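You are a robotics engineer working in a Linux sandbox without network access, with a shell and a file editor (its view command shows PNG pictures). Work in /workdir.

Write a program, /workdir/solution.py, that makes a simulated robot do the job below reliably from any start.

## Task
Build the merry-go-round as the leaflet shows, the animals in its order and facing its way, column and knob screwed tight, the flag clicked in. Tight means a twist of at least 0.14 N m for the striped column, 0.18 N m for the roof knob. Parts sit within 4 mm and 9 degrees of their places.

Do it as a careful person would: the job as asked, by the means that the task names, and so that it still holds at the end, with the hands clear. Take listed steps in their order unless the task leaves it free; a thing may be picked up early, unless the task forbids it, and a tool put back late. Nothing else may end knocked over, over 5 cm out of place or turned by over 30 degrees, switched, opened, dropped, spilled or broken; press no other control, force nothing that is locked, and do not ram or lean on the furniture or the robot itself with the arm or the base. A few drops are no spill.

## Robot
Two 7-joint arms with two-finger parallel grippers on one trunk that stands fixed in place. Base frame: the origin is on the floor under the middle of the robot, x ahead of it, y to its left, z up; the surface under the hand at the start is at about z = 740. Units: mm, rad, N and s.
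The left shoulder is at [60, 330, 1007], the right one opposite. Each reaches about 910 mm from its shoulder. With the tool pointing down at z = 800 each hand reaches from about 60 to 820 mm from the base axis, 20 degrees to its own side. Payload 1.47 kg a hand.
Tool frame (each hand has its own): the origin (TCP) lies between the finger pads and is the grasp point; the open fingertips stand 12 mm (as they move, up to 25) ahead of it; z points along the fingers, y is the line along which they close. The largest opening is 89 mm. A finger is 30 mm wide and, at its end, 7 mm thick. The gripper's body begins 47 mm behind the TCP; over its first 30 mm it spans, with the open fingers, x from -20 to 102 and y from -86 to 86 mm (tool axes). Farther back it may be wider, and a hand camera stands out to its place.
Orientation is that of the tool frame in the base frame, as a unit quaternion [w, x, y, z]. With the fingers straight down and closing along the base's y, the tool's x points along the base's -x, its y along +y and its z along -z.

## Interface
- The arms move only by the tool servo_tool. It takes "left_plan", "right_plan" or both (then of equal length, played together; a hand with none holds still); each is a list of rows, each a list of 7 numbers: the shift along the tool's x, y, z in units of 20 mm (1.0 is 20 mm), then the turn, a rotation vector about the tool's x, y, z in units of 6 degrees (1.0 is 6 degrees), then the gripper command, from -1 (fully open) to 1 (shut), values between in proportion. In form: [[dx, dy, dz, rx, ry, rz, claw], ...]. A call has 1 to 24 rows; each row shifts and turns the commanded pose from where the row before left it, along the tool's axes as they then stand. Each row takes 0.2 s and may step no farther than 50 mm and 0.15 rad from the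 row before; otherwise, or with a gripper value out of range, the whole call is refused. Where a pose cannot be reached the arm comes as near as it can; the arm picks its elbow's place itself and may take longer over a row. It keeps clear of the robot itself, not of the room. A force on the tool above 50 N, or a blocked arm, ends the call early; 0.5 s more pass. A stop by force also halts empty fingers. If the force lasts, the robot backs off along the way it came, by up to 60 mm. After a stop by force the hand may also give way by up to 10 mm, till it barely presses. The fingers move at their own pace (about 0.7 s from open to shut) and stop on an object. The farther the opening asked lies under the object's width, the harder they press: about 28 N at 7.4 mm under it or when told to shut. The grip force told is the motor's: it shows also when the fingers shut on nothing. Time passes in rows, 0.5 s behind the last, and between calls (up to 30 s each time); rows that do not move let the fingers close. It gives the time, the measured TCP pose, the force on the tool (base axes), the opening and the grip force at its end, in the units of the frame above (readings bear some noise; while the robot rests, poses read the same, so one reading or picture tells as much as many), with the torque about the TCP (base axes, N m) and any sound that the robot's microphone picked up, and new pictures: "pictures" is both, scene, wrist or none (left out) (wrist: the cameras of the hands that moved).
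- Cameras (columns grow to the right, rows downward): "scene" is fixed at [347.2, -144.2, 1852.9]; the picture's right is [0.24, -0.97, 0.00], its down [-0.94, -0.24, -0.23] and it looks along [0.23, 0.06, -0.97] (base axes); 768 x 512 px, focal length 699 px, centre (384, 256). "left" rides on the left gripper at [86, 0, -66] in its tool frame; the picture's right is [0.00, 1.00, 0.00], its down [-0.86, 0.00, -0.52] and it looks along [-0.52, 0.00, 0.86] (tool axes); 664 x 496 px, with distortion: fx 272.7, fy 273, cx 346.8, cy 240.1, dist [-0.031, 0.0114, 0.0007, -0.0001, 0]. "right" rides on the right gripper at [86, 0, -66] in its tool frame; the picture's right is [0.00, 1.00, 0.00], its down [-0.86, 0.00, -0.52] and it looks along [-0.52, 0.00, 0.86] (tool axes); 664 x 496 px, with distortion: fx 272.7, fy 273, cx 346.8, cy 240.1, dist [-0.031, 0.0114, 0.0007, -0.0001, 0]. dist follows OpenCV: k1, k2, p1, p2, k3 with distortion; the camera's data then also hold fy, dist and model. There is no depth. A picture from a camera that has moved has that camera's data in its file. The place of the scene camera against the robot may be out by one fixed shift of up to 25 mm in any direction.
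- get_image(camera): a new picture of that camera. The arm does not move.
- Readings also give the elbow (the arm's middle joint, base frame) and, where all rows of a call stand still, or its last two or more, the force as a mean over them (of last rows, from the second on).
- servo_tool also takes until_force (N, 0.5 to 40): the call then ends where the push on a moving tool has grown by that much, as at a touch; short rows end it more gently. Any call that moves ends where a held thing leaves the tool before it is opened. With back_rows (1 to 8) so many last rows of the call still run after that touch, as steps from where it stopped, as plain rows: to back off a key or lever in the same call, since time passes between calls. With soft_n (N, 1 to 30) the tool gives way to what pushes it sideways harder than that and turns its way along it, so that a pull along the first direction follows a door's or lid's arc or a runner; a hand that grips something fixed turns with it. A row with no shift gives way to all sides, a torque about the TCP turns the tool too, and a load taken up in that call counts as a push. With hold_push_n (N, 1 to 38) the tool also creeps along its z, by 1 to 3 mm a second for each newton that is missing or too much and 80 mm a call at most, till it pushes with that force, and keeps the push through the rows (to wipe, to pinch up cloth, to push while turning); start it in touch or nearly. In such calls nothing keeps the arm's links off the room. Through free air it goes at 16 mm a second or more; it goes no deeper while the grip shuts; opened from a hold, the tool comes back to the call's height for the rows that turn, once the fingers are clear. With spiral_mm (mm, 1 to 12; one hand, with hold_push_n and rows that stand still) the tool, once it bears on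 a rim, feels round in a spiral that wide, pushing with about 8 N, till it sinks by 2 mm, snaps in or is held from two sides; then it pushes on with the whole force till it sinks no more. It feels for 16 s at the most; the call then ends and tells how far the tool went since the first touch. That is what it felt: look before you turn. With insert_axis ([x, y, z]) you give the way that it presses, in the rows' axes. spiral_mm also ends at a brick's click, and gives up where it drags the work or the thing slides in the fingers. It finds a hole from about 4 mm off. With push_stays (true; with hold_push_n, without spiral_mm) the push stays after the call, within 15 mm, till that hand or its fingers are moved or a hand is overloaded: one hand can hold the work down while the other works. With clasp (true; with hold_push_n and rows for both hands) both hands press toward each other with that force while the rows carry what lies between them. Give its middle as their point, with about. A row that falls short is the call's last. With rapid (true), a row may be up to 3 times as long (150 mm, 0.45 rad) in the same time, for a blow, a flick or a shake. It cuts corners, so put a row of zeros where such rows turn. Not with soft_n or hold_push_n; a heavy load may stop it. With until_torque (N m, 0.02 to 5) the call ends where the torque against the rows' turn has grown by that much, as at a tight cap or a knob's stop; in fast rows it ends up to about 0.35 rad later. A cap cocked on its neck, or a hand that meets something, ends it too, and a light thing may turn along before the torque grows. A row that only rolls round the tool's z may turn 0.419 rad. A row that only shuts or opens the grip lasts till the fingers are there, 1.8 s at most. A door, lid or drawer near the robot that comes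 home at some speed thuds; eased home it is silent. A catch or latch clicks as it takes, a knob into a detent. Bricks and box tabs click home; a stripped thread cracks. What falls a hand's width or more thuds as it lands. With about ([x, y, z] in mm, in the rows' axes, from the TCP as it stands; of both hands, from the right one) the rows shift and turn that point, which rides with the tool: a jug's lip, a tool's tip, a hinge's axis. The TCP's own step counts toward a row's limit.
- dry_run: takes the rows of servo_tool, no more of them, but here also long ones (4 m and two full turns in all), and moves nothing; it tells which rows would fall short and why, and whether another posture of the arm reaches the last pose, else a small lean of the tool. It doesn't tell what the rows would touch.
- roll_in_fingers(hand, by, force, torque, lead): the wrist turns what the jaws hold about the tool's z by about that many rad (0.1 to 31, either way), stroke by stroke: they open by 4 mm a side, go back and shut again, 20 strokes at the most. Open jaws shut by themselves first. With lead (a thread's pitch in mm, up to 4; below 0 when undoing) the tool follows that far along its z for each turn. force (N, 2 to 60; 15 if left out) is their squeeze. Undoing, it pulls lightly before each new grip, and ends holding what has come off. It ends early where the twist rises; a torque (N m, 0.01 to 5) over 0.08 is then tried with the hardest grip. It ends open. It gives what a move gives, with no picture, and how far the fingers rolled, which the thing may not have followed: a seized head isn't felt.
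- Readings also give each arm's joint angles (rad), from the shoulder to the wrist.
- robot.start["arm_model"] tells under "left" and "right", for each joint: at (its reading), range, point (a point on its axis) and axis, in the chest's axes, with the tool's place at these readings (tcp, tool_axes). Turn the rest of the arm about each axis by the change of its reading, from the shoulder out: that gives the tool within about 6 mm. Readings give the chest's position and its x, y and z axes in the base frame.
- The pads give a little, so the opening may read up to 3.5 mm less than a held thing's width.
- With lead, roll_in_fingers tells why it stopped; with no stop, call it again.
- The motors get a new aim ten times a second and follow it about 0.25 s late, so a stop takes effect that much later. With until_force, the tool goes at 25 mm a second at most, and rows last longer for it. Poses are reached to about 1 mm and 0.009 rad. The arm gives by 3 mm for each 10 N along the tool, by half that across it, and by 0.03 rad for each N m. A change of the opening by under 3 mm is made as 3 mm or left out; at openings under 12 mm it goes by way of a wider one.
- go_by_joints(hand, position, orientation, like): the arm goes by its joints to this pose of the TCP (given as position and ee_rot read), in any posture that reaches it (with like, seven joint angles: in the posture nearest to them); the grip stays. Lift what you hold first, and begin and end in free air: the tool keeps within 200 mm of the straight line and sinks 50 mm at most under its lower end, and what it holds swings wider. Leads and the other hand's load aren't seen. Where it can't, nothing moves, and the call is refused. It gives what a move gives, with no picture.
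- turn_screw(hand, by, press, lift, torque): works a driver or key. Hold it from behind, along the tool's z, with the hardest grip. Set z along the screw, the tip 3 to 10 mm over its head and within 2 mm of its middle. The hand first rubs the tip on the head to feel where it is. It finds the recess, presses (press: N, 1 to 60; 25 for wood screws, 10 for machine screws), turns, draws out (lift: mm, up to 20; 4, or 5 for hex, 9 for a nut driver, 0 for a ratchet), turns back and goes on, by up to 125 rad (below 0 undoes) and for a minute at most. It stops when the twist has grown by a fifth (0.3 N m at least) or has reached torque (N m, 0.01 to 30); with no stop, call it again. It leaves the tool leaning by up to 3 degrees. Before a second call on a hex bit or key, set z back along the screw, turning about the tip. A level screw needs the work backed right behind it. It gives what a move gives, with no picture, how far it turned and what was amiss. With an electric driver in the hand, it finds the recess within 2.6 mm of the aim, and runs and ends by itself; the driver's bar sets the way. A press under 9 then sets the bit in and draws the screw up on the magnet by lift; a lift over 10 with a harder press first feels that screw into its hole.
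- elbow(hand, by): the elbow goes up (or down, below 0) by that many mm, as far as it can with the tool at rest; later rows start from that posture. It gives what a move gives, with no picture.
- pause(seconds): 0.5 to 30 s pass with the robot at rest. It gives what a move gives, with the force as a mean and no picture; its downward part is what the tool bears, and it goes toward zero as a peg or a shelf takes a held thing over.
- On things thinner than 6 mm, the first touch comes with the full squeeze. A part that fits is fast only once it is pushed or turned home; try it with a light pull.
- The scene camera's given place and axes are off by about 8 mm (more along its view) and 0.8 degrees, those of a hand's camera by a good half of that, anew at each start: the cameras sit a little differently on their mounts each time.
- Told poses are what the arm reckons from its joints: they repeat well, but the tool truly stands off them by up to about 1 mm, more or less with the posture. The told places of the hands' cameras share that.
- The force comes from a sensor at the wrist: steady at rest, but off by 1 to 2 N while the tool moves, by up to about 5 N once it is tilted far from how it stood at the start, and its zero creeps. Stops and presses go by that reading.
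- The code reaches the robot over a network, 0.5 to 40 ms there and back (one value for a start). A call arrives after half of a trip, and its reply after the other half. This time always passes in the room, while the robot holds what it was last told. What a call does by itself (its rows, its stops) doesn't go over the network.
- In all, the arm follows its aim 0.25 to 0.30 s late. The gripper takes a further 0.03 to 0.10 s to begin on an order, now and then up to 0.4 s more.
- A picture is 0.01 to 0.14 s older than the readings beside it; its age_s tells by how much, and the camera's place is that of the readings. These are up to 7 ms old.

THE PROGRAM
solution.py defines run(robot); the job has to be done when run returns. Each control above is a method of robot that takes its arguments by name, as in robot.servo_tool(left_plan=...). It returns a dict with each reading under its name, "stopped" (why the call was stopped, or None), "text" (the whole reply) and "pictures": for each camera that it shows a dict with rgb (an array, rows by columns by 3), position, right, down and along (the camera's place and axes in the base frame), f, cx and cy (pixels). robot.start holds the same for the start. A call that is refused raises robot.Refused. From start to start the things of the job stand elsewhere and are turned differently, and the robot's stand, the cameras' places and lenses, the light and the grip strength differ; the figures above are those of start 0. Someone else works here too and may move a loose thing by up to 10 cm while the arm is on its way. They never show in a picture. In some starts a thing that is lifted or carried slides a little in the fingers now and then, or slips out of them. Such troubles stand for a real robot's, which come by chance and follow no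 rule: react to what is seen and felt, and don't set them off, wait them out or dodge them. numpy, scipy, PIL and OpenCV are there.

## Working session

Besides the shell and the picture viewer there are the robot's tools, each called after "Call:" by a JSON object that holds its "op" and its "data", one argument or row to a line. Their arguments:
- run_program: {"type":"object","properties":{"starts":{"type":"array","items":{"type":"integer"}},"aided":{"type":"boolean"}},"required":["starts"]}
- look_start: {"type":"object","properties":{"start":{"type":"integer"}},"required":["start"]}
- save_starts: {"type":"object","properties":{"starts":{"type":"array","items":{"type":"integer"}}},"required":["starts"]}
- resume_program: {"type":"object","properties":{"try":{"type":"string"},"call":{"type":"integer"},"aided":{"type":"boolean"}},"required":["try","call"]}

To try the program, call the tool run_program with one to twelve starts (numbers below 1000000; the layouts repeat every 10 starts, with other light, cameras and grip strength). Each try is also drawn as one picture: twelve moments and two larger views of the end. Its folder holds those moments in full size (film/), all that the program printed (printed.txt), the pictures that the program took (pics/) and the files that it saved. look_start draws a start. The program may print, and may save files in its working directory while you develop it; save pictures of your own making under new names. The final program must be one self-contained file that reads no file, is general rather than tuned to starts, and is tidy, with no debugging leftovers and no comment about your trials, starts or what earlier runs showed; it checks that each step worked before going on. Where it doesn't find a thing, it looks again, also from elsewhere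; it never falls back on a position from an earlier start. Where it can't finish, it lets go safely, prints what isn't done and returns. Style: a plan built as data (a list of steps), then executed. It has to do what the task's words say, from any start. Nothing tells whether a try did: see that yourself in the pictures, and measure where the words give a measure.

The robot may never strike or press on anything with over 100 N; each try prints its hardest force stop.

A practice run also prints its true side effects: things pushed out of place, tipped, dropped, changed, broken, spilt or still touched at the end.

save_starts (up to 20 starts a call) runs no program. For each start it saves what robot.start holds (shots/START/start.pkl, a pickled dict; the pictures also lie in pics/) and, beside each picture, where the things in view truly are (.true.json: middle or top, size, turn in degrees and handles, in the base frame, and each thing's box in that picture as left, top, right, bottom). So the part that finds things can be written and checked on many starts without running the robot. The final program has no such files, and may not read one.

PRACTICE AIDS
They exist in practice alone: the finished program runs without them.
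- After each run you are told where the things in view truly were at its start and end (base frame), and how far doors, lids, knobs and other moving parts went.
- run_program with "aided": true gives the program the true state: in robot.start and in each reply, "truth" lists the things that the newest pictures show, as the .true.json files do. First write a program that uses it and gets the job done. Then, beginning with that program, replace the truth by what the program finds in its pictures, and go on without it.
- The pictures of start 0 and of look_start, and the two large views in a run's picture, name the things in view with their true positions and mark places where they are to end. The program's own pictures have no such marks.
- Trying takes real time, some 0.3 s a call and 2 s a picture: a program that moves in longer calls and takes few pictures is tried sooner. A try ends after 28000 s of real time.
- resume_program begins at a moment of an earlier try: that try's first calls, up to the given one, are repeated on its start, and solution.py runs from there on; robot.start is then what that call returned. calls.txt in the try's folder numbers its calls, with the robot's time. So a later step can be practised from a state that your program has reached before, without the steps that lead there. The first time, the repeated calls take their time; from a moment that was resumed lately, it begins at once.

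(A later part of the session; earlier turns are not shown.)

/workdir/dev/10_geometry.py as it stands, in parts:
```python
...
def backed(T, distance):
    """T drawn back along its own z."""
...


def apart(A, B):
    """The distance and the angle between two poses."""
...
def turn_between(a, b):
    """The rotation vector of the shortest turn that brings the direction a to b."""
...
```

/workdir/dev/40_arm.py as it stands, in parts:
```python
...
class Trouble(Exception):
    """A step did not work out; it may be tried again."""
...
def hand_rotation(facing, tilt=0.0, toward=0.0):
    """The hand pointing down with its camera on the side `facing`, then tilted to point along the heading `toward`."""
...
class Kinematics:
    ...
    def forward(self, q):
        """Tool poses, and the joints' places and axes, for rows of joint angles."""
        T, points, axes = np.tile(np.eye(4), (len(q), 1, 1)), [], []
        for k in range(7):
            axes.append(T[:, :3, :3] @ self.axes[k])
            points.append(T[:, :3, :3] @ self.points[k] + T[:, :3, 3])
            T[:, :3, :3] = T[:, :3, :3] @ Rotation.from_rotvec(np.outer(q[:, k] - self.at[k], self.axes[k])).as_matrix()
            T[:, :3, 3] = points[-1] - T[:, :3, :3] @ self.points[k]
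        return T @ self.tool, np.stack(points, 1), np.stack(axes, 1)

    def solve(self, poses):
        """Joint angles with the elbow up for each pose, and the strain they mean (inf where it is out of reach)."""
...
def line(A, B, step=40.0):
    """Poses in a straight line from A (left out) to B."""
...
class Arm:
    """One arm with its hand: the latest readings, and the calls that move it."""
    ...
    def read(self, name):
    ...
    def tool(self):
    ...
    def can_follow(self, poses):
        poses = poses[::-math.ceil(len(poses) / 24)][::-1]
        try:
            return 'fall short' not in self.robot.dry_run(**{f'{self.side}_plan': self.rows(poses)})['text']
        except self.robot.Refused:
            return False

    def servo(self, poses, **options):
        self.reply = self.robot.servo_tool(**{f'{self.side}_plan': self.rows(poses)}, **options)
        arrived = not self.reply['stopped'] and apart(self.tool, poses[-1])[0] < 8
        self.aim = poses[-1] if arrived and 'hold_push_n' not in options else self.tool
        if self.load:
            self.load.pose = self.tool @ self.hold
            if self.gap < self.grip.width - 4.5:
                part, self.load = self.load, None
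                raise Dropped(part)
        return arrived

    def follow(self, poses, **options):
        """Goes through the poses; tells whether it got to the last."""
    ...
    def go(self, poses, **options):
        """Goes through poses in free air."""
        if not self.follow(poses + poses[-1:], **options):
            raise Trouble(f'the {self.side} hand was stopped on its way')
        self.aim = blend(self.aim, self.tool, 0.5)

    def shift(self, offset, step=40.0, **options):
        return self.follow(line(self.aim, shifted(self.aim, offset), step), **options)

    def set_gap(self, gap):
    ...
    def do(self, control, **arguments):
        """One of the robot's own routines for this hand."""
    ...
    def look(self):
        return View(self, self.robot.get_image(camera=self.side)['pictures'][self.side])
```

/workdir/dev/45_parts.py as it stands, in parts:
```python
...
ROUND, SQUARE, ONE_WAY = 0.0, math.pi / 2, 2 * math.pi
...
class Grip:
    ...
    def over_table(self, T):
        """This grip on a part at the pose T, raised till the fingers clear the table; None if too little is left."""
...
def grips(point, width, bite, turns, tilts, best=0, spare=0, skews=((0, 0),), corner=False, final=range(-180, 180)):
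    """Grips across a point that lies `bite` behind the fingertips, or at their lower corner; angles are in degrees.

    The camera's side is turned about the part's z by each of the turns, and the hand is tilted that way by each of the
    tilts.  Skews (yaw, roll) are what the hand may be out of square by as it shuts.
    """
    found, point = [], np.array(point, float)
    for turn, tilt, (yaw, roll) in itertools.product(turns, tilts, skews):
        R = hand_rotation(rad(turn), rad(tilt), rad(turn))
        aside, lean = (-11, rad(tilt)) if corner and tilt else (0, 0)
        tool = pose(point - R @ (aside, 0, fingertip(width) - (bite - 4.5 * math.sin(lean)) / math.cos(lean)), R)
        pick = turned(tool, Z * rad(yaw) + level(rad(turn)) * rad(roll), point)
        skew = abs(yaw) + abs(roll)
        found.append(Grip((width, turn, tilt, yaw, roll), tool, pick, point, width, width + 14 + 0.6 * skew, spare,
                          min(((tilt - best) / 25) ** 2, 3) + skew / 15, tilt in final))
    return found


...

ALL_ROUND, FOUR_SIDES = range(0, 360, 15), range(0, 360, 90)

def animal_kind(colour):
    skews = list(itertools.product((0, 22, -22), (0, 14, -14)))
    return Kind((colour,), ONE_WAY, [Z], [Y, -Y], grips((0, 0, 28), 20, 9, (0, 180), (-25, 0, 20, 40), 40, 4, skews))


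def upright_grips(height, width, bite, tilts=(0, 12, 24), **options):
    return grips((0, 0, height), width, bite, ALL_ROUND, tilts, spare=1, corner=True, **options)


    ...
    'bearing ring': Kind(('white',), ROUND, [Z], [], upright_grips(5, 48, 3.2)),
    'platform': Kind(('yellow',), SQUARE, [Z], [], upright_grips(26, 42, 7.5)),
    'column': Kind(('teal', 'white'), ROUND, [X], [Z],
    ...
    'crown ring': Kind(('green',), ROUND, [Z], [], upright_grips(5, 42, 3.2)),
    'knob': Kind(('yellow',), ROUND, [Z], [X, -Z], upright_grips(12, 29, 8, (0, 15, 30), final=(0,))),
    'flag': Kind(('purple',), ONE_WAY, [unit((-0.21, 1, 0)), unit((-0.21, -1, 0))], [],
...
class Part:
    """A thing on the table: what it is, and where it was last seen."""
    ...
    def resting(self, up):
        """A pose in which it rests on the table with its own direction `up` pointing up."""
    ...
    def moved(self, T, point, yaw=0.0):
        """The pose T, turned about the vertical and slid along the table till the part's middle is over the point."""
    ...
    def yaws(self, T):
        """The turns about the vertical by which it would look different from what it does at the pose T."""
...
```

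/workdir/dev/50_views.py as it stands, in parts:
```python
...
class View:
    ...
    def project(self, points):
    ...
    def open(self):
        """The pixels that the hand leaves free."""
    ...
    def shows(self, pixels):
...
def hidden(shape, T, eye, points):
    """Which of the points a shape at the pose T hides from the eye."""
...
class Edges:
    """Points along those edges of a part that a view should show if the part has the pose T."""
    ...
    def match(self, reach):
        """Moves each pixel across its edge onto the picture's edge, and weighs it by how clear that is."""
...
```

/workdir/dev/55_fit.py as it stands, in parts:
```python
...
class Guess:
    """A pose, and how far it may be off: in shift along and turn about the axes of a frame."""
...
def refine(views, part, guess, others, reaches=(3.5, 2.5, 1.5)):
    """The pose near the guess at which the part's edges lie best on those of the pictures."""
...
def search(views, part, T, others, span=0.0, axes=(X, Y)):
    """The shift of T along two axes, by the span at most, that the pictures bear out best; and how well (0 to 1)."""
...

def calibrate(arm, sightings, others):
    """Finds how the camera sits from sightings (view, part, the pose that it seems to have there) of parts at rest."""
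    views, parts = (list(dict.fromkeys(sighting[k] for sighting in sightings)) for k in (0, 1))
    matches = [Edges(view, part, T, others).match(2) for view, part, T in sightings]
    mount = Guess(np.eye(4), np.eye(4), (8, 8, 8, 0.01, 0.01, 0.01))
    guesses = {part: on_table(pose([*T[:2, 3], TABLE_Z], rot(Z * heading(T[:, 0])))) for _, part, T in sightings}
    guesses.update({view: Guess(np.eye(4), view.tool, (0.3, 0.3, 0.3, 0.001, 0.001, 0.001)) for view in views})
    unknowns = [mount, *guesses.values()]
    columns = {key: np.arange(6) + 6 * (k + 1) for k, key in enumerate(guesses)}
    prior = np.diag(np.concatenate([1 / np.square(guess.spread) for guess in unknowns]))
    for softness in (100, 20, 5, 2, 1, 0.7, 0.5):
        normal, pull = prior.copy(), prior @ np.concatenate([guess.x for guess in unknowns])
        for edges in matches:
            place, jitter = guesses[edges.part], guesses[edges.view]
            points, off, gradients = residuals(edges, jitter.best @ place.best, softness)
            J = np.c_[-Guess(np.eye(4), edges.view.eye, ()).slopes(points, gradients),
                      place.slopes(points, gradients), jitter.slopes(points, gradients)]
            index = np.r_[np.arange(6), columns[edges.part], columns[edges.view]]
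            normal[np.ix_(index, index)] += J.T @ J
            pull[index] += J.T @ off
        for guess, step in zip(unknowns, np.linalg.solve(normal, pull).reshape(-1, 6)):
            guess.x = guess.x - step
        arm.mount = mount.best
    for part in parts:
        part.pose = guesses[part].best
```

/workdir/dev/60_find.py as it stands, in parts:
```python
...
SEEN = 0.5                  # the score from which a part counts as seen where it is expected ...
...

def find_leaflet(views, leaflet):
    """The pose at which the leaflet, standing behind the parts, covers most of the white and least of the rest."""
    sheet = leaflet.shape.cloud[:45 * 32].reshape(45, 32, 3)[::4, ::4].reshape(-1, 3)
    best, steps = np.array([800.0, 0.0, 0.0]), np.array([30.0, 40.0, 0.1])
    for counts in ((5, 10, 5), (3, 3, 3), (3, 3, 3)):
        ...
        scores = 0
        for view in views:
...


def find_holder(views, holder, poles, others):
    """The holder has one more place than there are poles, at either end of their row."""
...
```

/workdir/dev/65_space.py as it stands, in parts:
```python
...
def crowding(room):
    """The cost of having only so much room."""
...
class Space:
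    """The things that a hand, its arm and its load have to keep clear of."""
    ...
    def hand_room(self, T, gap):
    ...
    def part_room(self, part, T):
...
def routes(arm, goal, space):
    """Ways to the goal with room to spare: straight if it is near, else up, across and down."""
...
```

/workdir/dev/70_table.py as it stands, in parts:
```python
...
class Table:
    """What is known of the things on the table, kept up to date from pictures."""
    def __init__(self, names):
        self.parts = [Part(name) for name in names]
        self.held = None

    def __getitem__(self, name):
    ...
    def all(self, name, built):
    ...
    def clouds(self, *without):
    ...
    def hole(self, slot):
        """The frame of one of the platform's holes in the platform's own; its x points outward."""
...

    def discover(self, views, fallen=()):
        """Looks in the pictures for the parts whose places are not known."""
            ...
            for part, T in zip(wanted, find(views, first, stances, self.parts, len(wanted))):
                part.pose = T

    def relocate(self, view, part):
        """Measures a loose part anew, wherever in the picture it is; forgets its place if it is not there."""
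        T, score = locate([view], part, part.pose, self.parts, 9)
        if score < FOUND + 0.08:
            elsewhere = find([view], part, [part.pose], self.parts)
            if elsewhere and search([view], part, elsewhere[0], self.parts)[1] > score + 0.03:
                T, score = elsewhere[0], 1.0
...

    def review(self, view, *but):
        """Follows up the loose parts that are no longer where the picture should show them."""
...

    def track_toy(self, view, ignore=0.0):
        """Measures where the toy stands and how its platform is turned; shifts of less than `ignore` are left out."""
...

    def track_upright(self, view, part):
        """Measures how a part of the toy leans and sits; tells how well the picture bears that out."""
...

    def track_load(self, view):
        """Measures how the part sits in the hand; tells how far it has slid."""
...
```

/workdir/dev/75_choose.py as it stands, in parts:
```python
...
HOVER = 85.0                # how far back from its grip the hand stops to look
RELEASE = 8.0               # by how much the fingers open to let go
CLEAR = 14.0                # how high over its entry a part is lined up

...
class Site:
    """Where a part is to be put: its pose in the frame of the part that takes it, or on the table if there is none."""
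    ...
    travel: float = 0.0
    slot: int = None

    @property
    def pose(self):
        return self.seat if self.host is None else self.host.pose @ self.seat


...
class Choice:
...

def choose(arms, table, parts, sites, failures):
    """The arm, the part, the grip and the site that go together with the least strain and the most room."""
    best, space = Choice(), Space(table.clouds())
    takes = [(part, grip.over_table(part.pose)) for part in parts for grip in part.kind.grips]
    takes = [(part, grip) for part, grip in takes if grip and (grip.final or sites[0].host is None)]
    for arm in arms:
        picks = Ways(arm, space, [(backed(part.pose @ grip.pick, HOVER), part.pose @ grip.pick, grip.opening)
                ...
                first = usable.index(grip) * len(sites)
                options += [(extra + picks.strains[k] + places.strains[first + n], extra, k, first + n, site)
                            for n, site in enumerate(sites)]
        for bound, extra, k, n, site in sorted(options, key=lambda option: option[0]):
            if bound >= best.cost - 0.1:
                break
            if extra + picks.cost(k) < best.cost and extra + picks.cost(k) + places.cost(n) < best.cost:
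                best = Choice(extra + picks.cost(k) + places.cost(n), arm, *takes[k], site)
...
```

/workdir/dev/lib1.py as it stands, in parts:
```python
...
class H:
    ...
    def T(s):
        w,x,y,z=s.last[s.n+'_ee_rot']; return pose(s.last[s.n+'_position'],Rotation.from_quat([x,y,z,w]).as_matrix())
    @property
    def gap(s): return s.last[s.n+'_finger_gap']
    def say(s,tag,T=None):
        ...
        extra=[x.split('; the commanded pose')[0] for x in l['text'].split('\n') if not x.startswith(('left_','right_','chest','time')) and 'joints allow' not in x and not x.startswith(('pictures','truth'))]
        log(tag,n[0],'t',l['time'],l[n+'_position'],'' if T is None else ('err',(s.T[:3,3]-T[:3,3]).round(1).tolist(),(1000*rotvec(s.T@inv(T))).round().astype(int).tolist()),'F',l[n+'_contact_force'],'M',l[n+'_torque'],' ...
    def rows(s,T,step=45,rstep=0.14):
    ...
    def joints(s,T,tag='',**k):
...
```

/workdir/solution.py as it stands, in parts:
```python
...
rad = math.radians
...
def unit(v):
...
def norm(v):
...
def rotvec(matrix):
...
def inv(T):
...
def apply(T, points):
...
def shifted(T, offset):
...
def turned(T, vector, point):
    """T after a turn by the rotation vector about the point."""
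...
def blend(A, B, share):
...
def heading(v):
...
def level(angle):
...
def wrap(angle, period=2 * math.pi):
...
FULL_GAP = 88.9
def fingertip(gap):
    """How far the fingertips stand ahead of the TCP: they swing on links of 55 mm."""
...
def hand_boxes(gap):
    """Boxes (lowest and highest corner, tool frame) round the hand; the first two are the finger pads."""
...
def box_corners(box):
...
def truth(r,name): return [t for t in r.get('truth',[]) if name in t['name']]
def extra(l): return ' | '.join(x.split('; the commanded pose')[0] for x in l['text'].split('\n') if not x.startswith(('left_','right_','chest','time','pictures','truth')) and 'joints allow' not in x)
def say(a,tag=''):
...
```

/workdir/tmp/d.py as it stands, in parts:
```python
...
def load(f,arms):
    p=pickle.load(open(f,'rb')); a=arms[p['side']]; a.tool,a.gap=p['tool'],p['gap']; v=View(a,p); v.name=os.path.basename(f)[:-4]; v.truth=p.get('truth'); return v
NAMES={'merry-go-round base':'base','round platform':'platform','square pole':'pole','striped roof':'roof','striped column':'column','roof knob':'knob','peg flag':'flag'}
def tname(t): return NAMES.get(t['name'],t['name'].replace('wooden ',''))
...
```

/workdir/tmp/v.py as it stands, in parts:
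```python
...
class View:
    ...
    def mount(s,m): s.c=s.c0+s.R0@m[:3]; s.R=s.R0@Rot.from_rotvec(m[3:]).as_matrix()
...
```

```bash
cd /workdir
python3 - <<'E'
p='/workdir/dev/45_parts.py'; s=open(p).read()
s=s.replace("grips((0, 0, 28), 20, 9, (0, 180), (-25, 0, 20, 40), 40, 4, skews))","grips((0, 0, 30), 20, 7, (0, 180), (-25, 0, 18, 36), 36, 3, skews))")
s=s.replace("aside, lean = (-11, rad(tilt)) if corner and tilt else (0, 0)","aside, lean = (-11 * np.sign(tilt), rad(abs(tilt))) if corner else (0, 0)")
s=s.replace("tilts=(0, 12, 24), **options","tilts=(0, 12, 24, -14), **options").replace("(0, 15, 30), final=(0,)","(0, 15, 30, -15), final=(0,)")
s=s.replace("ALL_ROUND, FOUR_SIDES = range(0, 360, 15)","ALL_ROUND, FOUR_SIDES = range(0, 360, 20)")
open(p,'w').write(s)
p='/workdir/dev/75_choose.py'; s=open(p).read()
s=s.replace("CLEAR = 14.0 ","CLEAR = 24.0 ")
s=s.replace("""    slot: int = None

    @property""","""    slot: int = None
    spin: int = 0               # the quarter turns of the platform that bring the right hole or pole here

    @property""")
s=s.replace('''def choose(arms, table, parts, sites, failures):
    """The arm, the part, the grip and the site that go together with the least strain and the most room."""
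    best, space = Choice(), Space(table.clouds())
    takes = [(part, grip.over_table(part.pose)) for part in parts for grip in part.kind.grips]
    takes = [(part, grip) for part, grip in takes if grip and (grip.final or sites[0].host is None)]
''','''def grips_on(parts, final):
    """The pairs of a part and a grip that the table leaves room for."""
    takes = [(part, grip.over_table(part.pose)) for part in parts for grip in part.kind.grips if grip.final or not final]
    return [(part, grip) for part, grip in takes if grip]


def choose(arms, space, takes, sites, failures):
    """The arm, the part, the grip and the site that go together with the least strain and the most room."""
    best = Choice()
''')
s=s.replace('''                options += [(extra + picks.strains[k] + places.strains[first + n], extra, k, first + n, site)
                            for n, site in enumerate(sites)]
        for bound, extra, k, n, site in sorted(options, key=lambda option: option[0]):
            if bound >= best.cost - 0.1:
                break
''','''                options += [(extra + 2 * abs(site.spin) ** 0.5, k, first + n, site) for n, site in enumerate(sites)]
        for extra, k, n, site in sorted(options, key=lambda o: o[0] + picks.strains[o[1]] + places.strains[o[2]]):
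            if extra + picks.strains[k] + places.strains[n] >= best.cost - 0.1:
                break
''')
open(p,'w').write(s)
p='/workdir/dev/55_fit.py'; s=open(p).read()
s=s.replace("def calibrate(arm, sightings, others):","def calibrate(arm, sightings):").replace("Edges(view, part, T, others).match(2) for view, part, T in sightings]","Edges(view, part, T, ()).match(2) for view, part, T in sightings]")
open(p,'w').write(s)
p='/workdir/dev/60_find.py'; s=open(p).read()
s=s.replace('''def find_leaflet(''','''def sight(views, part):
    """Where each picture, taken by itself, shows a big part; the poses have the camera's error in them."""
    rest, found = part.resting(Z), []
    for view in views:
        for point in spots(view, part, apply(rest, part.heart)[2], ()):
            tries = [search([view], part, part.moved(rest, point, yaw), (), 25) for yaw in part.yaws(rest)]
            T = max(tries, key=lambda result: result[1])[0]
            T = refine([view], part, Guess(T, pose(T[:3, 3]), (15, 15, 15, 0.01, 0.01, 0.3)), (), (5, 3.5, 2.5, 1.5))
            if Edges(view, part, T, ()).share > 0.7 and search([view], part, T, ())[1] > SEEN:
                found.append((view, part, T))
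    middle = np.median([T[:2, 3] for _, _, T in found] or [(0, 0)], axis=0)
    return [(view, part, T) for view, _, T in found if norm(T[:2, 3] - middle) < 25]


def find_leaflet(''')
open(p,'w').write(s)
E
cat > dev/80_builder.py <<'E'
# ---------------------------------------------------------------------------------------------------- getting about

CAMERA = np.array([86.0, 0.0, -66.0])       # in the tool frame
STATIONS = [  # rounds of places to look from: x, y and the heading, all toward the arm's own side, and the tilt
    [(330, 170, 0, 30), (560, 170, 0, 30), (560, 430, 10, 30), (330, 430, 20, 30)],
    [(450, 520, 50, 25), (660, 330, 0, 20), (640, 120, -25, 30), (400, 60, -50, 25), (380, 300, 0, 0)],
]


class Scout:
    """Moves the arms through free air, and finds out with their cameras where things are."""

    def __init__(self, robot, names):
        self.arms = [Arm(robot, 'right'), Arm(robot, 'left')]
        self.table = Table(names)

    def other(self, arm):
        return self.arms[arm is self.arms[0]]

    def space(self, arm, *without):
        other = self.other(arm)
        hand = apply(other.tool, np.vstack([box_corners(box) for box in hand_boxes(other.gap)]))
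        return Space([hand, *self.table.clouds(arm.load, *without)])

    def travel(self, arm, goal):
        for route in routes(arm, goal, self.space(arm)):
            if arm.can_follow(route):
                return arm.go(route)
        raise Trouble(f'the {arm.side} hand has no free way')

    def visit(self, arm, goal):
        """A picture from there, in a list that is empty if the hand cannot get there."""
        if arm.joints.solve([goal])[1][0] > 6 or self.space(arm).room(arm, [goal]) < 20:
            return []
        try:
            self.travel(arm, goal)
        except Trouble:
            return []
        return [arm.look()]

    def park(self, arm):
        """Takes the arm out of the way, and back into its easiest posture."""
        if apart(arm.aim, arm.home)[0] > 10:
            self.travel(arm, arm.home)
            arm.set_gap(FULL_GAP)
        easy = arm.joints.solve([arm.home])[0][0]
        if np.abs(arm.read('joint angles') - easy).max() > 0.6:
            turn = np.roll(Rotation.from_matrix(arm.home[:3, :3]).as_quat(), 1)
            arm.do('go_by_joints', position=arm.home[:3, 3].tolist(), orientation=turn.tolist(), like=easy.tolist())

    def scan(self, arm, stations):
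        self.park(self.other(arm))
        views = []
        for x, y, facing, tilt in stations:
            facing = rad(facing) * arm.outward
            views += self.visit(arm, pose((x, y * arm.outward, 1085), hand_rotation(facing, rad(tilt), facing)))
        return views

    def regard(self, arm, point, facing, tilt, toward, distance):
        """Looks at a point; the angles are in degrees, and the headings count from the way to it from the shoulder."""
        ahead = heading(point - arm.joints.shoulder)
        R = hand_rotation(ahead + rad(facing), rad(tilt), ahead + rad(toward))
        return self.visit(arm, pose(point - R @ (CAMERA + distance * unit((-0.3, 0, 1))), R))

    def calibrate_camera(self, arm):
        """Calibrates on the big round parts; returns the pictures taken for that."""
        marks, views, sightings = [self.table[name] for name in ('base', 'platform', 'roof')], [], []
        for stations in STATIONS:
            views += self.scan(arm, stations)
            sightings = [sighting for part in marks for sighting in sight(views, part)]
            if any(part is marks[0] for _, part, _ in sightings):
                break
        else:
            raise Trouble('the base is nowhere to be seen')
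        calibrate(arm, sightings)
        more = [view for angles in ((-100, 20, 0, 290), (0, 15, 0, 270), (100, 20, 0, 290), (60, 45, 60, 330),
                                    (-60, 45, -60, 330)) for view in self.regard(arm, marks[0].middle, *angles)]
        arm.mount = np.eye(4)
        calibrate(arm, sightings + [sighting for part in marks for sighting in sight(more, part)])
        self.park(arm)
        return views + [arm.look()], more

    def survey(self):
        table, (wide, near) = self.table, zip(*(self.calibrate_camera(arm) for arm in self.arms[::-1]))
        views = sum(wide, [])
        table['base'].built = True
        table['leaflet'].pose = find_leaflet(views, table['leaflet'])[0]
        table.discover(views)
        table.discover(sum(near, []))
        self.search_for(table.missing)

    def search_for(self, parts, near=None):
        """Looks for these parts from one place after another till they are found."""
        def lost():
            return [part for part in parts if part.pose is None and part.name != 'holder']

        if near is not None:
            arm = min(self.arms, key=lambda arm: norm(arm.joints.shoulder - near))
            self.park(self.other(arm))
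            for angles in ((0, 20, 0, 300), (50, 35, 50, 300), (-50, 35, -50, 300)):
                if lost():
                    self.table.discover(self.regard(arm, near, *angles))
        for stations, arm in itertools.product(STATIONS[::-1], self.arms):
            if lost():
                self.table.discover(self.scan(arm, stations))

    def inspect(self, arm, part):
        """Measures a part of the toy from above with this arm's camera; tells how well the picture bears it out."""
        self.park(self.other(arm))
        point = apply(part.pose, part.heart)
        for angles in ((0, 25, 0, 230), (40, 35, 40, 260), (-40, 35, -40, 260), (0, 45, 0, 320)):
            for view in self.regard(arm, point, *angles):
                if self.table.track_toy(view):
                    return self.table.track_upright(view, part)
        raise Trouble('the toy is not where it was')


# ---------------------------------------------------------------------------------------------------- handling parts

class Moved(Trouble):
    """A part is no longer where it was."""


def pecks(spacing):
    """Offsets in rings round the aim, for feeling where a part goes in."""
    grid = [spacing * (a * level(0) + b * level(math.pi / 3)) for a in range(-2, 3) for b in range(-2, 3) if abs(a + b) < 3]
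    return sorted(grid, key=lambda offset: (round(norm(offset) / spacing), heading(offset)))


class Handler(Scout):
    """Picks parts up, and puts them where they belong."""

    def approach(self, arm, part, grip):
        """Brings the open hand round the part, measuring the part on the way."""
        self.park(self.other(arm))
        arm.opening = grip.opening
        self.travel(arm, backed(part.pose @ grip.pick, HOVER))
        for distance in (30, 0):
            before, view = part.pose, arm.look()
            if part.built:
                self.table.track_toy(view)
                self.table.track_upright(view, part)
            else:
                self.table.relocate(view, part)
                self.table.review(view, part)
            if part.pose is None or norm(part.middle - apply(before, part.heart)) > 15 or apart(before, part.pose)[1] > 0.3:
                raise Moved(f'the {part.name} has been moved')
            goal = part.pose @ grip.pick
            way = [backed(goal, distance + 25), backed(goal, distance)]
            if min(self.space(arm).hand_room(T, grip.opening) for T in way + [goal]) < TIGHT - 1.5:
                raise Moved(f'there is no room beside the {part.name}')
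            arm.go(line(arm.aim, way[0]) + line(way[0], way[1], 12 if distance else 4), until_force=8)

    def pick(self, arm, part, grip):
        self.approach(arm, part, grip)
        arm.correct(part.pose @ grip.pick)
        arm.set_gap(0)
        if not -3.5 < arm.gap - grip.width < 3.5:
            arm.set_gap(grip.opening)
            raise Trouble(f'the fingers did not get hold of the {part.name}')
        hold = inv(arm.tool) @ part.pose
        swivel = turn_between((hold @ grip.tool)[:3, 1], Y)
        hold = turned(hold, swivel, apply(hold, grip.point))
        arm.load, arm.grip, arm.hold = part, grip, shifted(hold, -Y * apply(hold, grip.point)[1])
        self.lift(arm)

    def lift(self, arm):
        """Lifts the load off the table, sideways first if something hangs over it."""
        space, rise = self.space(arm, *[self.table['holder']] * (arm.load.name == 'pole')), 25 + 2 * arm.load.kind.lift
        ways = [[shifted(arm.aim, aside + Z * height) for height in (3, rise / 2, rise, 60)]
                for aside in [0 * X] + [length * level(k * math.pi / 4) for length in (15, 35) for k in range(8)]]
        rooms = [min(space.part_room(arm.load, T @ arm.hold) for T in line(arm.aim, way[0], 6) + way)
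                 if min(space.hand_room(T, arm.gap) for T in way) > TIGHT - 1.5 else 0 for way in ways]
        way = ways[0 if rooms[0] > 3 or arm.load.name == 'pole' else np.argmax(rooms)]
        arm.go(line(arm.aim, shifted(arm.aim, Z * 3), 1.5) + line(shifted(arm.aim, Z * 3), way[0], 8) + way[1:3])

    def lookout(self, view, site):
        """A pose near the site from which the camera sees it past the hand and its load (None if there is none)."""
        arm, space = view.arm, self.space(view.arm)
        R, target = (site.pose @ inv(arm.hold))[:3, :3], apply(site.pose, Z * site.travel)
        ball = 16 * np.vstack([np.eye(3), -np.eye(3)])
        for distance, pitch, side in itertools.product(range(140, 350, 30), (0.5, 0.3, 0.8, 0.1), (0, 0.25, -0.25)):
            spot = CAMERA + distance * unit((-pitch, side, 1))
            probes, T = apply(view.tool, spot + ball), pose(target - R @ spot, R)
            if (view.shows(view.project(probes)).all()
                    and not hidden(arm.load.shape, arm.load.pose, view.eye[:3, 3], probes).any()
                    and not any(hidden(part.shape, part.pose, apply(T, CAMERA), target[None] + Z * 15)[0]
                                for part in self.table.toy if part is not site.host)
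                    and arm.joints.solve([T])[1][0] < 6 and space.room(arm, [T]) > 18):
                return T
        return None

    def line_up(self, arm, site):
        """Brings the load over its site, after measuring both."""
        table, view = self.table, arm.look()
        table.track_load(view)
        lookout = site.host and arm.load.shape.radius < 90 and self.lookout(view, site)
        if isinstance(lookout, np.ndarray):
            self.travel(arm, lookout)
            view = arm.look()
            table.track_load(view)
            if not table.track_toy(view):
                raise Trouble('the toy is not where it was')
            table.track_upright(view, site.host)
        for _ in range(3):
            self.travel(arm, shifted(site.pose, Z * (site.travel + CLEAR)) @ inv(arm.hold))
            before = site.pose
            if site.host and not isinstance(lookout, np.ndarray):
                table.track_toy(self.other(arm).look(), ignore=3)
            if table.track_load(arm.look())[0] + apart(before, site.pose)[0] < 6:
                return

    def height(self, arm, site):
        """How high the load is over its seat, allowing for how the arm gives."""
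        return arm.load.pose[2, 3] - site.pose[2, 3]

    def enter(self, arm, site, step):
        """Feels round the site till the load goes in."""
        depth = min(site.travel, 8)
        for offset in pecks(1.2 * step.play):
            start = shifted(site.pose, Z * (site.travel + 3) + offset) @ inv(arm.hold)
            arm.go(line(arm.aim, start, 8))
            arm.correct(start)
            arm.shift(-Z * (depth + 4), 1, until_force=step.touch)
            if self.starts_thread(arm) if step.part == 'knob' else self.height(arm, site) < site.travel - depth / 2:
                return
            arm.shift(Z * (site.travel + 3 - self.height(arm, site)))
        arm.shift(Z * CLEAR)
        raise Trouble(f'the {step.part} does not go in')

    def lower(self, arm, site):
        """Lets the load down to its seat, giving way sideways where it binds."""
        for _ in range(5):
            left = self.height(arm, site)
            if left < 7 or arm.shift(-Z * (left - 5), 3, until_force=6):
                arm.shift(-Z * (self.height(arm, site) + 2), 1, until_force=4)
            if self.height(arm, site) < 2.5:
                return
            arm.shift(np.r_[0.2 * arm.read('contact_force')[:2].clip(-4, 4), 1])
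        arm.shift(Z * (site.travel + CLEAR - self.height(arm, site)), 5)
        raise Trouble(f'the {arm.load.name} jams on its way down')

    def let_go(self, arm, width):
        arm.load = None
        arm.set_gap(width + RELEASE)
        arm.go(line(arm.aim, backed(arm.aim, 45), 10))

    def starts_thread(self, arm):
        """Turns the load a little under a light push, and tries with a light pull whether the thread holds it."""
        start, axis = arm.aim, arm.load.pose[:3, 3]
        arm.follow([turned(start, -Z * angle, axis) for angle in np.linspace(0, 1.4, 12)], hold_push_n=4)
        pushing = arm.read('contact_force')[2]
        arm.follow(line(arm.aim, shifted(arm.aim, Z * 2.6), 0.7) + [shifted(arm.aim, Z * 2.6)] * 2)
        holds = arm.read('contact_force')[2] < pushing - 6
        arm.follow([shifted(arm.aim, -Z * 1.4)] if holds else [shifted(start, Z * 3)])
        return holds

    def screw(self, arm, part, step):
        """Turns what is between the fingers till it is tight."""
        arm.load, start = None, arm.tool[2, 3]
        for _ in range(5):
            if 'rose to the torque' in arm.do('roll_in_fingers', by=31, lead=PITCH, torque=step.torque):
                break
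        else:
            raise Trouble(f'the {part.name} does not come tight')
        return start - arm.tool[2, 3]


# ---------------------------------------------------------------------------------------------------- building

PITCH = 1.25                # of both threads
ROD_TOP, PALM = 152.6, 47.2


class Builder(Handler):
    """Carries out the steps of the plan."""

    def __init__(self, robot, plan):
        super().__init__(robot, ['leaflet', 'base', 'platform', 'roof', 'column', 'elephant', 'rabbit', 'lion', 'crown ring',
                                 'flag', 'bearing ring', 'pony', 'pole', 'pole', 'pole', 'pole', 'knob', 'holder'])
        self.failures = []      # the arms and grips with which something went wrong

    def sites(self, step):
        table, seat = self.table, pose(Z * (step.seat + step.thread))
        poles = table.all('pole', built=True)
        if step.part == 'pole':
            wanted = set(range(4)) - {pole.slot for pole in poles}
            places = [(table['platform'], table.hole(slot) @ turned(seat, Z * k * SQUARE, Z), slot)
                      for slot in range(4) for k in range(4)]
        elif step.host == 'pole':
            wanted = {(table['pony'].slot + step.ahead) % 4} if step.ahead else range(4)
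            places = [(pole, turned(seat, Z * SQUARE, Z), pole.slot) for pole in poles]
        else:
            return [Site(table[step.host], turned(seat, Z * rad(yaw), Z), step.travel) for yaw in ALL_ROUND]
        return [Site(host, T, step.travel, slot, min(((slot - other + 2) % 4 - 2 for other in wanted), key=abs))
                for host, T, slot in places]

    def best(self, takes, sites):
        return choose(self.arms, Space(self.table.clouds()), takes, sites, self.failures)

    def fetch(self, step):
        """Gets the step's part into a hand that can fit it, turning the platform or moving the part first if need be."""
        for _ in range(8):
            parts = self.table.all(step.part, built=False)
            self.search_for(parts)
            parts = [part for part in parts if part.pose is not None]
            if not parts:
                break
            choice = self.best(grips_on(parts, final=True), self.sites(step))
            try:
                if choice.cost > 9 and self.move_nearer(parts[0], step, choice.cost):
                    continue
                if choice.cost == math.inf:
                    break
                if choice.site.spin:
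                    self.spin(choice.site.spin)
                    continue
                self.failures.append((choice.arm, choice.grip.name))
                if choice.part.shape.radius > 90 and choice.site.host.name != 'base' or step.part == 'platform':
                    self.inspect(choice.arm, choice.site.host)
                self.pick(choice.arm, choice.part, choice.grip)
                return choice
            except Moved:
                self.failures.clear()
        raise Trouble(f'the {step.part} cannot be picked up')

    def move_nearer(self, part, step, cost):
        """Sets the part down where it can be taken at less than this cost; tells whether there is such a place."""
        tree = cKDTree(np.vstack(self.table.clouds(part))[:, :2])
        spots = np.array(list(itertools.product(range(380, 661, 20), range(-480, 481, 20))), float)
        room = tree.query(spots)[0] - part.shape.radius
        room = np.minimum(room, np.linalg.norm(spots - self.table['base'].middle[:2], axis=1) - 190)
        merit = np.minimum(room, 60) - np.linalg.norm(spots - (450, 0), axis=1) / 10 - 1e3 * (room < 25)
        best, stand_in = Choice(cost - 2), Part(part.name)
        for side in sorted((1, -1), key=lambda side: -side * part.middle[1]):
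            spot = spots[np.argmax(merit - 1e3 * (spots[:, 1] * side < 0))]
            for yaw in range(0, 360, 45) if len(part.yaws(part.pose)) > 1 else ALL_ROUND[::3]:
                stand_in.pose = part.moved(part.pose, spot, rad(yaw))
                choice = self.best(grips_on([part], final=False), [Site(None, stand_in.pose)])
                if choice.cost < math.inf:
                    choice.cost = choice.cost / 3 + self.best(grips_on([stand_in], final=True), self.sites(step)).cost
                best = min(best, choice, key=lambda choice: choice.cost)
                if best.cost < 5:
                    break
            if best.arm:
                self.pick(best.arm, part, best.grip)
                self.set_down(best.arm, best.site)
                return True
        return False

    def set_down(self, arm, site):
        part = arm.load
        self.line_up(arm, site)
        arm.go([site.pose @ inv(arm.hold) + pose(Z * 12) - np.eye(4)])
        self.lower(arm, site)
        self.let_go(arm, arm.grip.opening - RELEASE)
        part.pose = site.pose

    def spin(self, quarters):
        """Turns the platform by a quarter turn, with open fingers round the top of a pole."""
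        table, options = self.table, []
        angle, axis = np.sign(quarters) * SQUARE, table['platform'].pose[:3, 3]
        for arm, pole in itertools.product(self.arms, table.all('pole', built=True)):
            for grip in grips((0, 0, 104), 10, 6, (0, 90, 180, 270), (0, 15, 30)):
                ends = [turned(pole.pose @ grip.tool, Z * angle * share, axis) for share in (0, 0.5, 1)]
                q, strain = arm.joints.solve([backed(ends[0], HOVER), *ends])
                if np.abs(np.diff(q[:, 6])).max() < 2 and strain.max() < math.inf:
                    space = self.space(arm)
                    room = min(space.hand_room(backed(ends[0], distance), grip.opening) for distance in (0, 30, 60))
                    options.append((strain.max() + crowding(room) + grip.cost / 3 + 3 * (grip.name[1] % 180 != 0)
                                    + 3 * self.failures.count((arm, grip.name)), arm, pole, grip))
        cost, arm, pole, grip = min(options, key=lambda option: option[0], default=(math.inf,) + (None,) * 3)
        if cost == math.inf:
            raise Trouble('no hand can turn the platform')
        self.approach(arm, pole, grip)
        arm.set_gap(13)
        start, axis = arm.aim, table['platform'].pose[:3, 3]
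        arm.follow([turned(start, Z * angle * share, axis) for share in np.minimum(np.linspace(0.05, 1.1, 22), 1)], until_force=12)
        table.spin(wrap(heading(arm.tool[:3, 3] - axis) - heading(start[:3, 3] - axis)))
        self.let_go(arm, 16)
        table.track_toy(arm.look())

    def fit(self, step):
        """Puts the step's part in its place and makes it fast, as far as that can be done without a new grip."""
        choice = self.fetch(step)
        arm, part, site = choice.arm, choice.part, choice.site
        for last in (False, False, True):
            try:
                self.line_up(arm, site)
                self.enter(arm, site, step)
                if step.part not in ('knob', 'flag'):
                    self.lower(arm, site)
                break
            except Trouble:
                if last or not arm.load:
                    raise
        if step.part == 'flag':
            self.click(arm)
        if step.part == 'knob':
            self.screw(arm, part, step)
        self.let_go(arm, choice.grip.width if step.part != 'knob' else 40)
        part.built, part.slot, part.pose = True, site.slot, site.pose
        if step.part == 'knob':
            part.pose = shifted(part.pose, -Z * step.thread)
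        if step.part == 'pole':
            part.pose = site.host.pose @ self.table.hole(site.slot) @ pose(Z * step.seat)
        self.failures.clear()
        return part

    def click(self, arm):
        for force in (12, 20, 28, 36):
            arm.shift(-Z * 12, 0.6, until_force=force)
            if 'snap' in arm.reply['text'] or 'click' in arm.reply['text']:
                return
        raise Trouble('the flag does not click')

    def screw_column(self, step):
        column = self.table['column']
        above = grips((0, 0, ROD_TOP - PALM + 9 - fingertip(32)), 32, 0, ALL_ROUND, (0,))
        choice = self.best([(column, grip) for grip in above], [Site(None, column.pose)])
        if choice.cost == math.inf:
            raise Trouble('no hand can get over the column')
        arm = choice.arm
        self.approach(arm, column, choice.grip)
        arm.correct(column.pose @ choice.grip.pick)
        if arm.shift(-Z * 13, 1, until_force=3):
            raise Trouble('the column is not standing on its stud')
        arm.shift(Z * 1.5)
        self.screw(arm, column, step)
        column.pose = shifted(column.pose, -Z * step.thread)
        self.let_go(arm, 40)

    def carry_out(self, step):
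        part = self.fit(step)
        if step.part == 'column':
            self.screw_column(step)
        return True


E
python3 - <<'E'
p='/workdir/dev/40_arm.py'; s=open(p).read()
s=s.replace('''    def shift(self, offset''','''    def correct(self, goal):
        """Makes up for what the tool is off a pose that it has just been sent to."""
        self.servo([goal @ inv(self.tool) @ self.aim] * 2)

    def shift(self, offset''')
s=s.replace("        self.aim = blend(self.aim, self.tool, 0.5)\n","")
open(p,'w').write(s)
p='/workdir/dev/70_table.py'; s=open(p).read()
s=s.replace("        self.held = None\n","")
s=s.replace('''                part.pose = T

    def relocate''','''                part.pose = T
        poles, holder = self.all('pole', built=False), self['holder']
        if holder.pose is None and all(pole.pose is not None for pole in poles):
            holder.pose = find_holder(views, holder, poles, self.parts)[0]
            for pole in poles:
                pole.pose = pose(pole.pose[:3, 3], holder.pose[:3, :3])

    def relocate''')
open(p,'w').write(s)
E
cat > dev/90_plan.py <<'E'
# ---------------------------------------------------------------------------------------------------- the plan

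@dataclass
class Step:
    part: str
    host: str                   # the part that takes it
    seat: float                 # how high over the host's foot its own ends up
    travel: float               # how far it slides from where it enters ...
    thread: float = 0.0         # ... and how far it is then screwed
    play: float = 1.5           # how far off it may be and still go in
    touch: float = 4.0          # the push that takes it past the chamfers
    torque: float = 0.0
    ahead: int = 0              # for an animal, how many poles it rides ahead of the pony


PLAN = [
    Step('bearing ring', 'base', seat=32, travel=43, play=3),
    Step('platform', 'base', seat=40, travel=35, play=3),
    Step('column', 'base', seat=75, travel=6.5, thread=5, torque=0.26),
    *(Step('pole', 'platform', seat=2.5, travel=13.5, touch=8) for _ in range(4)),
    *(Step(animal, 'pole', seat=26.5, travel=71, play=1, ahead=ahead)
      for ahead, animal in enumerate(('pony', 'elephant', 'rabbit', 'lion'))),
    Step('roof', 'column', seat=90, travel=63),
    Step('crown ring', 'column', seat=136, travel=17),
    Step('knob', 'column', seat=144, travel=2, thread=7, play=1, torque=0.26),
    Step('flag', 'knob', seat=15, travel=11, play=2, touch=8),
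]


def run(robot):
    builder = Builder(robot, PLAN)
    builder.survey()
    for step in PLAN:
        builder.carry_out(step)
    for arm in builder.arms:
        builder.park(arm)
E
cat > dev/trace.py <<'E'


# ---- development trace (not part of the final program)
import pickle, time, traceback
np.set_printoptions(suppress=True, linewidth=200, precision=1)
DEV = dict(depth=0, n=0, truth={}, t0=time.process_time(), pics=0)
TRUE_NAMES = {'merry-go-round base': 'base', 'round platform': 'platform', 'square pole': 'pole', 'striped roof': 'roof', 'striped column': 'column', 'roof knob': 'knob', 'peg flag': 'flag'}
def log(*a):
    with open('log.txt', 'a') as f: print(f"{DEV['n']:4d}" + ' ' * DEV['depth'], *a, file=f)
def extra(l): return ' | '.join(x.split('; the commanded pose')[0][:170] for x in l['text'].split('\n') if not x.startswith(('left_', 'right_', 'chest', 'time', 'pictures', 'truth')) and 'joints allow' not in x)
def brief(v):
    if isinstance(v, Arm): return v.side[0].upper()
    if isinstance(v, Part): return v.name
    if isinstance(v, Step): return v.part
    if isinstance(v, Grip): return str(v.name)
    if isinstance(v, Site): return f'site({v.host and v.host.name},{v.slot},{v.spin})'
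    if isinstance(v, Choice): return f'{v.cost:.1f} {brief(v.arm)} {brief(v.grip)} {brief(v.site)}'
    if isinstance(v, View): return 'v%d' % v.number
    if isinstance(v, np.ndarray) and v.shape == (4, 4): return f'{v[:3, 3].round().astype(int)}z{(v[:3, 2] * 10).round().astype(int)}x{(v[:3, 0] * 10).round().astype(int)}'
    if isinstance(v, float): return f'{v:.2f}'
    if isinstance(v, tuple) and len(v) < 4: return '(' + ','.join(map(brief, v)) + ')'
    if isinstance(v, list): return f'[{len(v)}]'
    return str(v)[:60]
def off(part):
    ts = [t for t in DEV['truth'].get(part.name, [])]
    if part.pose is None or not ts: return ''
    c = apply(part.pose, part.shape.corners); mid = apply(part.pose, part.shape.middle)
    t = min(ts, key=lambda t: norm(np.array(t['centre']) - mid))
    return f"{part.name} off {mid - t['centre']} yaw {np.degrees(wrap(heading(part.pose[:, 0]) - rad(t['yaw']), part.kind.period or 1e-9)):.0f} tilt {t['tilt']}/{np.degrees(math.acos(min(1, part.pose[2, 2]))):.1f}"
def traced(cls, name, after=None, quiet=False):
    f = getattr(cls, name)
    def g(self, *a, **k):
        if not quiet: log(name, *map(brief, a))
        DEV['depth'] += 1
        try:
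            r = f(self, *a, **k)
        except Trouble as e:
            if not hasattr(e, 'told'): e.told = 1; log('!!', type(e).__name__, e)
            raise
        finally:
            DEV['depth'] -= 1
        if quiet: log(name, *map(brief, a), '->', brief(r), after(self, *a) if after else '')
        return r
    setattr(cls, name, g)
for _n in 'calibrate_camera inspect pick line_up enter lower screw move_nearer spin click screw_column park_ recover confirm approach_'.split():
    if hasattr(Builder, _n): traced(Builder, _n)
traced(Builder, 'best', quiet=True); traced(Builder, 'lookout', quiet=True); traced(Builder, 'starts_thread', quiet=True)
traced(Table, 'relocate', lambda s, v, p: off(p), True); traced(Table, 'track_upright', lambda s, v, p: off(p), True)
traced(Table, 'track_load', lambda s, v: off(v.arm.load), True); traced(Table, 'track_toy', lambda s, v: off(s['platform'] if s['platform'].built else s['base']), True)
traced(Table, 'discover', lambda s, *a: [p.name for p in s.missing], True)
_travel = Builder.travel
def travel(self, arm, goal):
    try: _travel(self, arm, goal)
    except Trouble as e: log('travel failed', brief(arm), brief(arm.aim), brief(goal), arm.read('joint angles'), e); raise
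Builder.travel = travel
_look = Arm.look
def look(self):
    v = _look(self); v.number = DEV['n']; DEV['pics'] += 1
    pickle.dump(dict(DEV['picture'][self.side], tool=self.tool, gap=self.gap, side=self.side, truth=DEV['raw'], mount=self.mount, gain=self.gain, load=self.load and (self.load.name, self.hold, self.grip), parts=[(p.name, p.pose, p.built, p.slot) for p in DEV['builder'].table.parts]), open(f'v{v.number}.pkl', 'wb'))
    return v
Arm.look = look
class Spy:
    def __init__(s, robot): s.robot = robot; s.start = robot.start; s.Refused = robot.Refused
    def __getattr__(s, name):
        def call(**k):
            DEV['n'] += 1; r = getattr(s.robot, name)(**k)
            if name == 'get_image':
                DEV['picture'], DEV['raw'] = r['pictures'], r.get('truth'); DEV['truth'] = {}
                for t in r.get('truth') or []: DEV['truth'].setdefault(TRUE_NAMES.get(t['name'], t['name'].replace('wooden ', '')), []).append(t)
            elif name == 'dry_run':
                if 'fall short' in r['text']: log('dry', r['text'][:200].replace('\n', ' '))
            else:
                side = k.get('hand') or ('left' if 'left_plan' in k else 'right'); e = extra(r).replace('the force on the tool changed by as much as was asked', 'touch')
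                if e or name != 'servo_tool' or 'hold_push_n' in k: log(name[:5], side[0], np.array(r[side + '_position']), 'F', np.array(r[side + '_contact_force']), 'gap', r[side + '_finger_gap'], e)
            DEV['time'] = r.get('time', DEV.get('time'))
            return r
        return call
_carry_out = Builder.carry_out
def carry_out(self, step):
    number = [k for k, s in enumerate(PLAN) if s is step][0]
    if number < DEV.get('skip', 0): return True
    state = dict(step=number, parts=[(p.pose, p.built, p.slot) for p in self.table.parts], arms=[(a.mount, a.gain, a.opening) for a in self.arms], n=DEV['n'])
    pickle.dump(state, open(f'state{number}.pkl', 'wb'))
    log(f"== step {number} {step.part} t={DEV.get('time')} cpu={time.process_time() - DEV['t0']:.0f} pics={DEV['pics']}")
    if number >= STOP: raise SystemExit
    return _carry_out(self, step)
Builder.carry_out = carry_out
_survey = Builder.survey
def survey(self):
    DEV['builder'] = self
    if RESUME:
        state = pickle.loads(RESUME); DEV['skip'], DEV['n'] = state['step'], state['n']
        for p, v in zip(self.table.parts, state['parts']): p.pose, p.built, p.slot = v
        for a, v in zip(self.arms, state['arms']): a.mount, a.gain, a.opening = v
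        return
    _survey(self)
    for a in self.arms: log('mount', a.mount[:3, 3], np.degrees(rotvec(a.mount)))
Builder.survey = survey
_run = run
def run(robot):
    try: _run(Spy(robot))
    except SystemExit: pass
    except Exception: log(traceback.format_exc()); print(traceback.format_exc()[-300:])
    log(f"== end t={DEV.get('time')} cpu={time.process_time() - DEV['t0']:.0f} pics={DEV['pics']}")
E
cat > dev/b.sh <<'E'
#!/bin/bash
# b.sh            final build;  b.sh dev [STOP] [runs/NNN_startS/stateK.pkl]   build with the trace
cd /workdir; cat dev/[0-9][0-9]_*.py > solution.py
if [ "$1" = dev ]; then
  cat dev/trace.py >> solution.py; echo "STOP = ${2:-99}" >> solution.py
  python3 -c "
import sys,pickle
b=open(sys.argv[1],'rb').read() if sys.argv[1] else None
print('RESUME =',repr(b))
if b: print('resume at call',pickle.loads(b)['n'],file=sys.stderr)" "$3" >> solution.py
fi
python3 -c "import ast;ast.parse(open('/workdir/solution.py').read())"; wc -l solution.py
E
chmod +x dev/b.sh; dev/b.sh dev 3; python3 -m pyflakes solution.py 2>&1 | head
```

```text
1796 solution.py
python3.13: No module named pyflakes
```

Call:
{"op": "run_program", "data": {
  "starts": [3],
  "aided": true
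}}

```text
start 3: the program ran to its end; ended at 227 s after 93 calls; force stops 0; side effects: merry bearing is still touched; picture: runs/027_start3/film.png
truly, at the start (base frame, mm): merry-go-round base middle [588.0, -67.0, 783.0], turned -87.0 degrees; bearing ring middle [631.0, -487.0, 744.0], turned 123.0 degrees; round platform middle [558.0, 169.0, 756.0], turned 88.0 degrees; square pole middle [735.0, 260.0, 805.0], turned -90.0 degrees; wooden pony middle [368.0, 246.0, 773.0], turned -116.0 degrees; square pole middle [735.0, 205.0, 805.0], turned -90.0 degrees; wooden elephant middle [333.0, 335.0, 770.0], turned -3.0 degrees; square pole middle [735.0, 150.0, 805.0], turned -90.0 degrees; wooden rabbit middle [797.0, 339.0, 774.0], turned -94.0 degrees; square pole middle [735.0, 95.0, 805.0], turned -90.0 degrees; wooden lion middle [603.0, 361.0, 768.0], turned -39.0 degrees; striped roof middle [596.0, -323.0, 763.0], turned -87.0 degrees; crown ring middle [589.0, -580.0, 744.0], turned 97.0 degrees; striped column middle [442.0, -221.0, 756.0], turned -83.0 degrees; roof knob middle [759.0, -222.0, 753.0], turned 41.0 degrees; peg flag middle [433.0, -76.0, 745.0], turned -55.0 degrees
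truly, at the end (base frame, mm): merry-go-round base middle [588.0, -67.0, 783.0], turned -87.0 degrees; bearing ring middle [630.0, -487.0, 769.0], turned 122.0 degrees; round platform middle [558.0, 169.0, 756.0], turned 88.0 degrees; square pole middle [735.0, 260.0, 805.0], turned -90.0 degrees; wooden pony middle [368.0, 246.0, 773.0], turned -116.0 degrees; square pole middle [735.0, 205.0, 805.0], turned -90.0 degrees; wooden elephant middle [333.0, 335.0, 770.0], turned -3.0 degrees; square pole middle [735.0, 150.0, 805.0], turned -90.0 degrees; wooden rabbit middle [797.0, 339.0, 774.0], turned -94.0 degrees; square pole middle [735.0, 95.0, 805.0], turned -90.0 degrees; wooden lion middle [603.0, 361.0, 768.0], turned -39.0 degrees; striped roof middle [596.0, -323.0, 763.0], turned -87.0 degrees; crown ring middle [589.0, -580.0, 744.0], turned 97.0 degrees; striped column middle [442.0, -221.0, 756.0], turned -83.0 degrees; roof knob middle [759.0, -222.0, 753.0], turned 41.0 degrees; peg flag middle [433.0, -76.0, 745.0], turned -55.0 degrees
^^^^^^^^^^^^^^^^^^^^^^^^^^^^^^^^^^^^^^^^^^^^^^^^^^^^^^^^^^^^^^^^^^^^^^^^^^^^^^^^^^^^^^^^^^^^^^^^^^^^^^^^^^^^^^^^^^^^^^^^^^^^^^^^^^^^^^^^^^^^^^^^^^^^^^^^^^^^^^^^^^^^^^^^^^^^^^^^^^^^^^^^^^^^^^^^^^^^^^^
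_pickle.PicklingError: Can't pickle <class '<run_path>.Grip'>: import of module '<run_path>' failed
```

```bash
cd /workdir; cat runs/027_start3/log.txt | cut -c1-220; sed -i 's/load=self.load and (self.load.name, self.hold, self.grip)/load=self.load and (self.load.name, self.hold, vars(self.grip))/' dev/trace.py; grep -c . runs/027_start3/calls.txt; tail -3 runs/027_start3/calls.txt
```

```text
   0 calibrate_camera L
   5  go_by r [ 380.1 -400.3 1100. ] F [ 0.  -0.1  0.2] gap 88.8 
  43 calibrate_camera R
  82 discover [10] -> None []
  82 discover [10] -> None []
  82 mount [ 1.9 -1.3 -3.2] [ 0.2  0.2 -0.3]
  82 mount [ 4.2 -3.9 -0.7] [-0.1 -0.2  0.2]
  82 == step 0 bearing ring t=178.0 cpu=52 pics=20
  82 best [72] [18] -> 1.3 R (48, 340, 0, 0, 0) site(base,None,0) 
  82 pick R bearing ring (48, 340, 0, 0, 0)
  86  relocate v86 bearing ring -> None bearing ring off [-0.7  0.4 -0.2] yaw 0 tilt 0/0.0
  88  relocate v88 bearing ring -> None bearing ring off [-0.7  0.2 -0.4] yaw 0 tilt 0/0.0
  92 line_up R site(base,None,0)
  93 Traceback (most recent call last):
  File "solution.py", line 1791, in run
    try: _run(Spy(robot))
         ~~~~^^^^^^^^^^^^
  File "solution.py", line 1688, in run
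    builder.carry_out(step)
    ~~~~~~~~~~~~~~~~~^^^^^^
  File "solution.py", line 1776, in carry_out
    return _carry_out(self, step)
  File "solution.py", line 1649, in carry_out
    part = self.fit(step)
  File "solution.py", line 1604, in fit
    self.line_up(arm, site)
    ~~~~~~~~~~~~^^^^^^^^^^^
  File "solution.py", line 1726, in g
    r = f(self, *a, **k)
  File "solution.py", line 1410, in line_up
    table, view = self.table, arm.look()
                              ~~~~~~~~^^
  File "solution.py", line 1749, in look
    pickle.dump(dict(DEV['picture'][self.side], tool=self.tool, gap=self.gap, side=self.side, truth=DEV['raw'], mount=self.mount, gain=self.gain, load=self.load and (self.load.name, self.hold, self.grip), parts=[(p.name,
    ~~~~~~~~~~~^^^^^^^^^^^^^^^^^^^^^^^^^^^^^^^^^^^^^^^^^^^^^^^^^^^^^^^^^^^^^^^^^^^^^^^^^^^^^^^^^^^^^^^^^^^^^^^^^^^^^^^^^^^^^^^^^^^^^^^^^^^^^^^^^^^^^^^^^^^^^^^^^^^^^^^^^^^^^^^^^^^^^^^^^^^^^^^^^^^^^^^^^^^^^^^^^^^^^^^^^^^^^
_pickle.PicklingError: Can't pickle <class '<run_path>.Grip'>: import of module '<run_path>' failed

  93 == end t=227.1 cpu=61 pics=23
93
91 225.2 s servo_tool
92 227.1 s servo_tool
93 227.2 s get_image
```

```bash
cd /workdir; dev/b.sh dev 99 runs/027_start3/state0.pkl
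```

```text
1796 solution.py
resume at call 82
```

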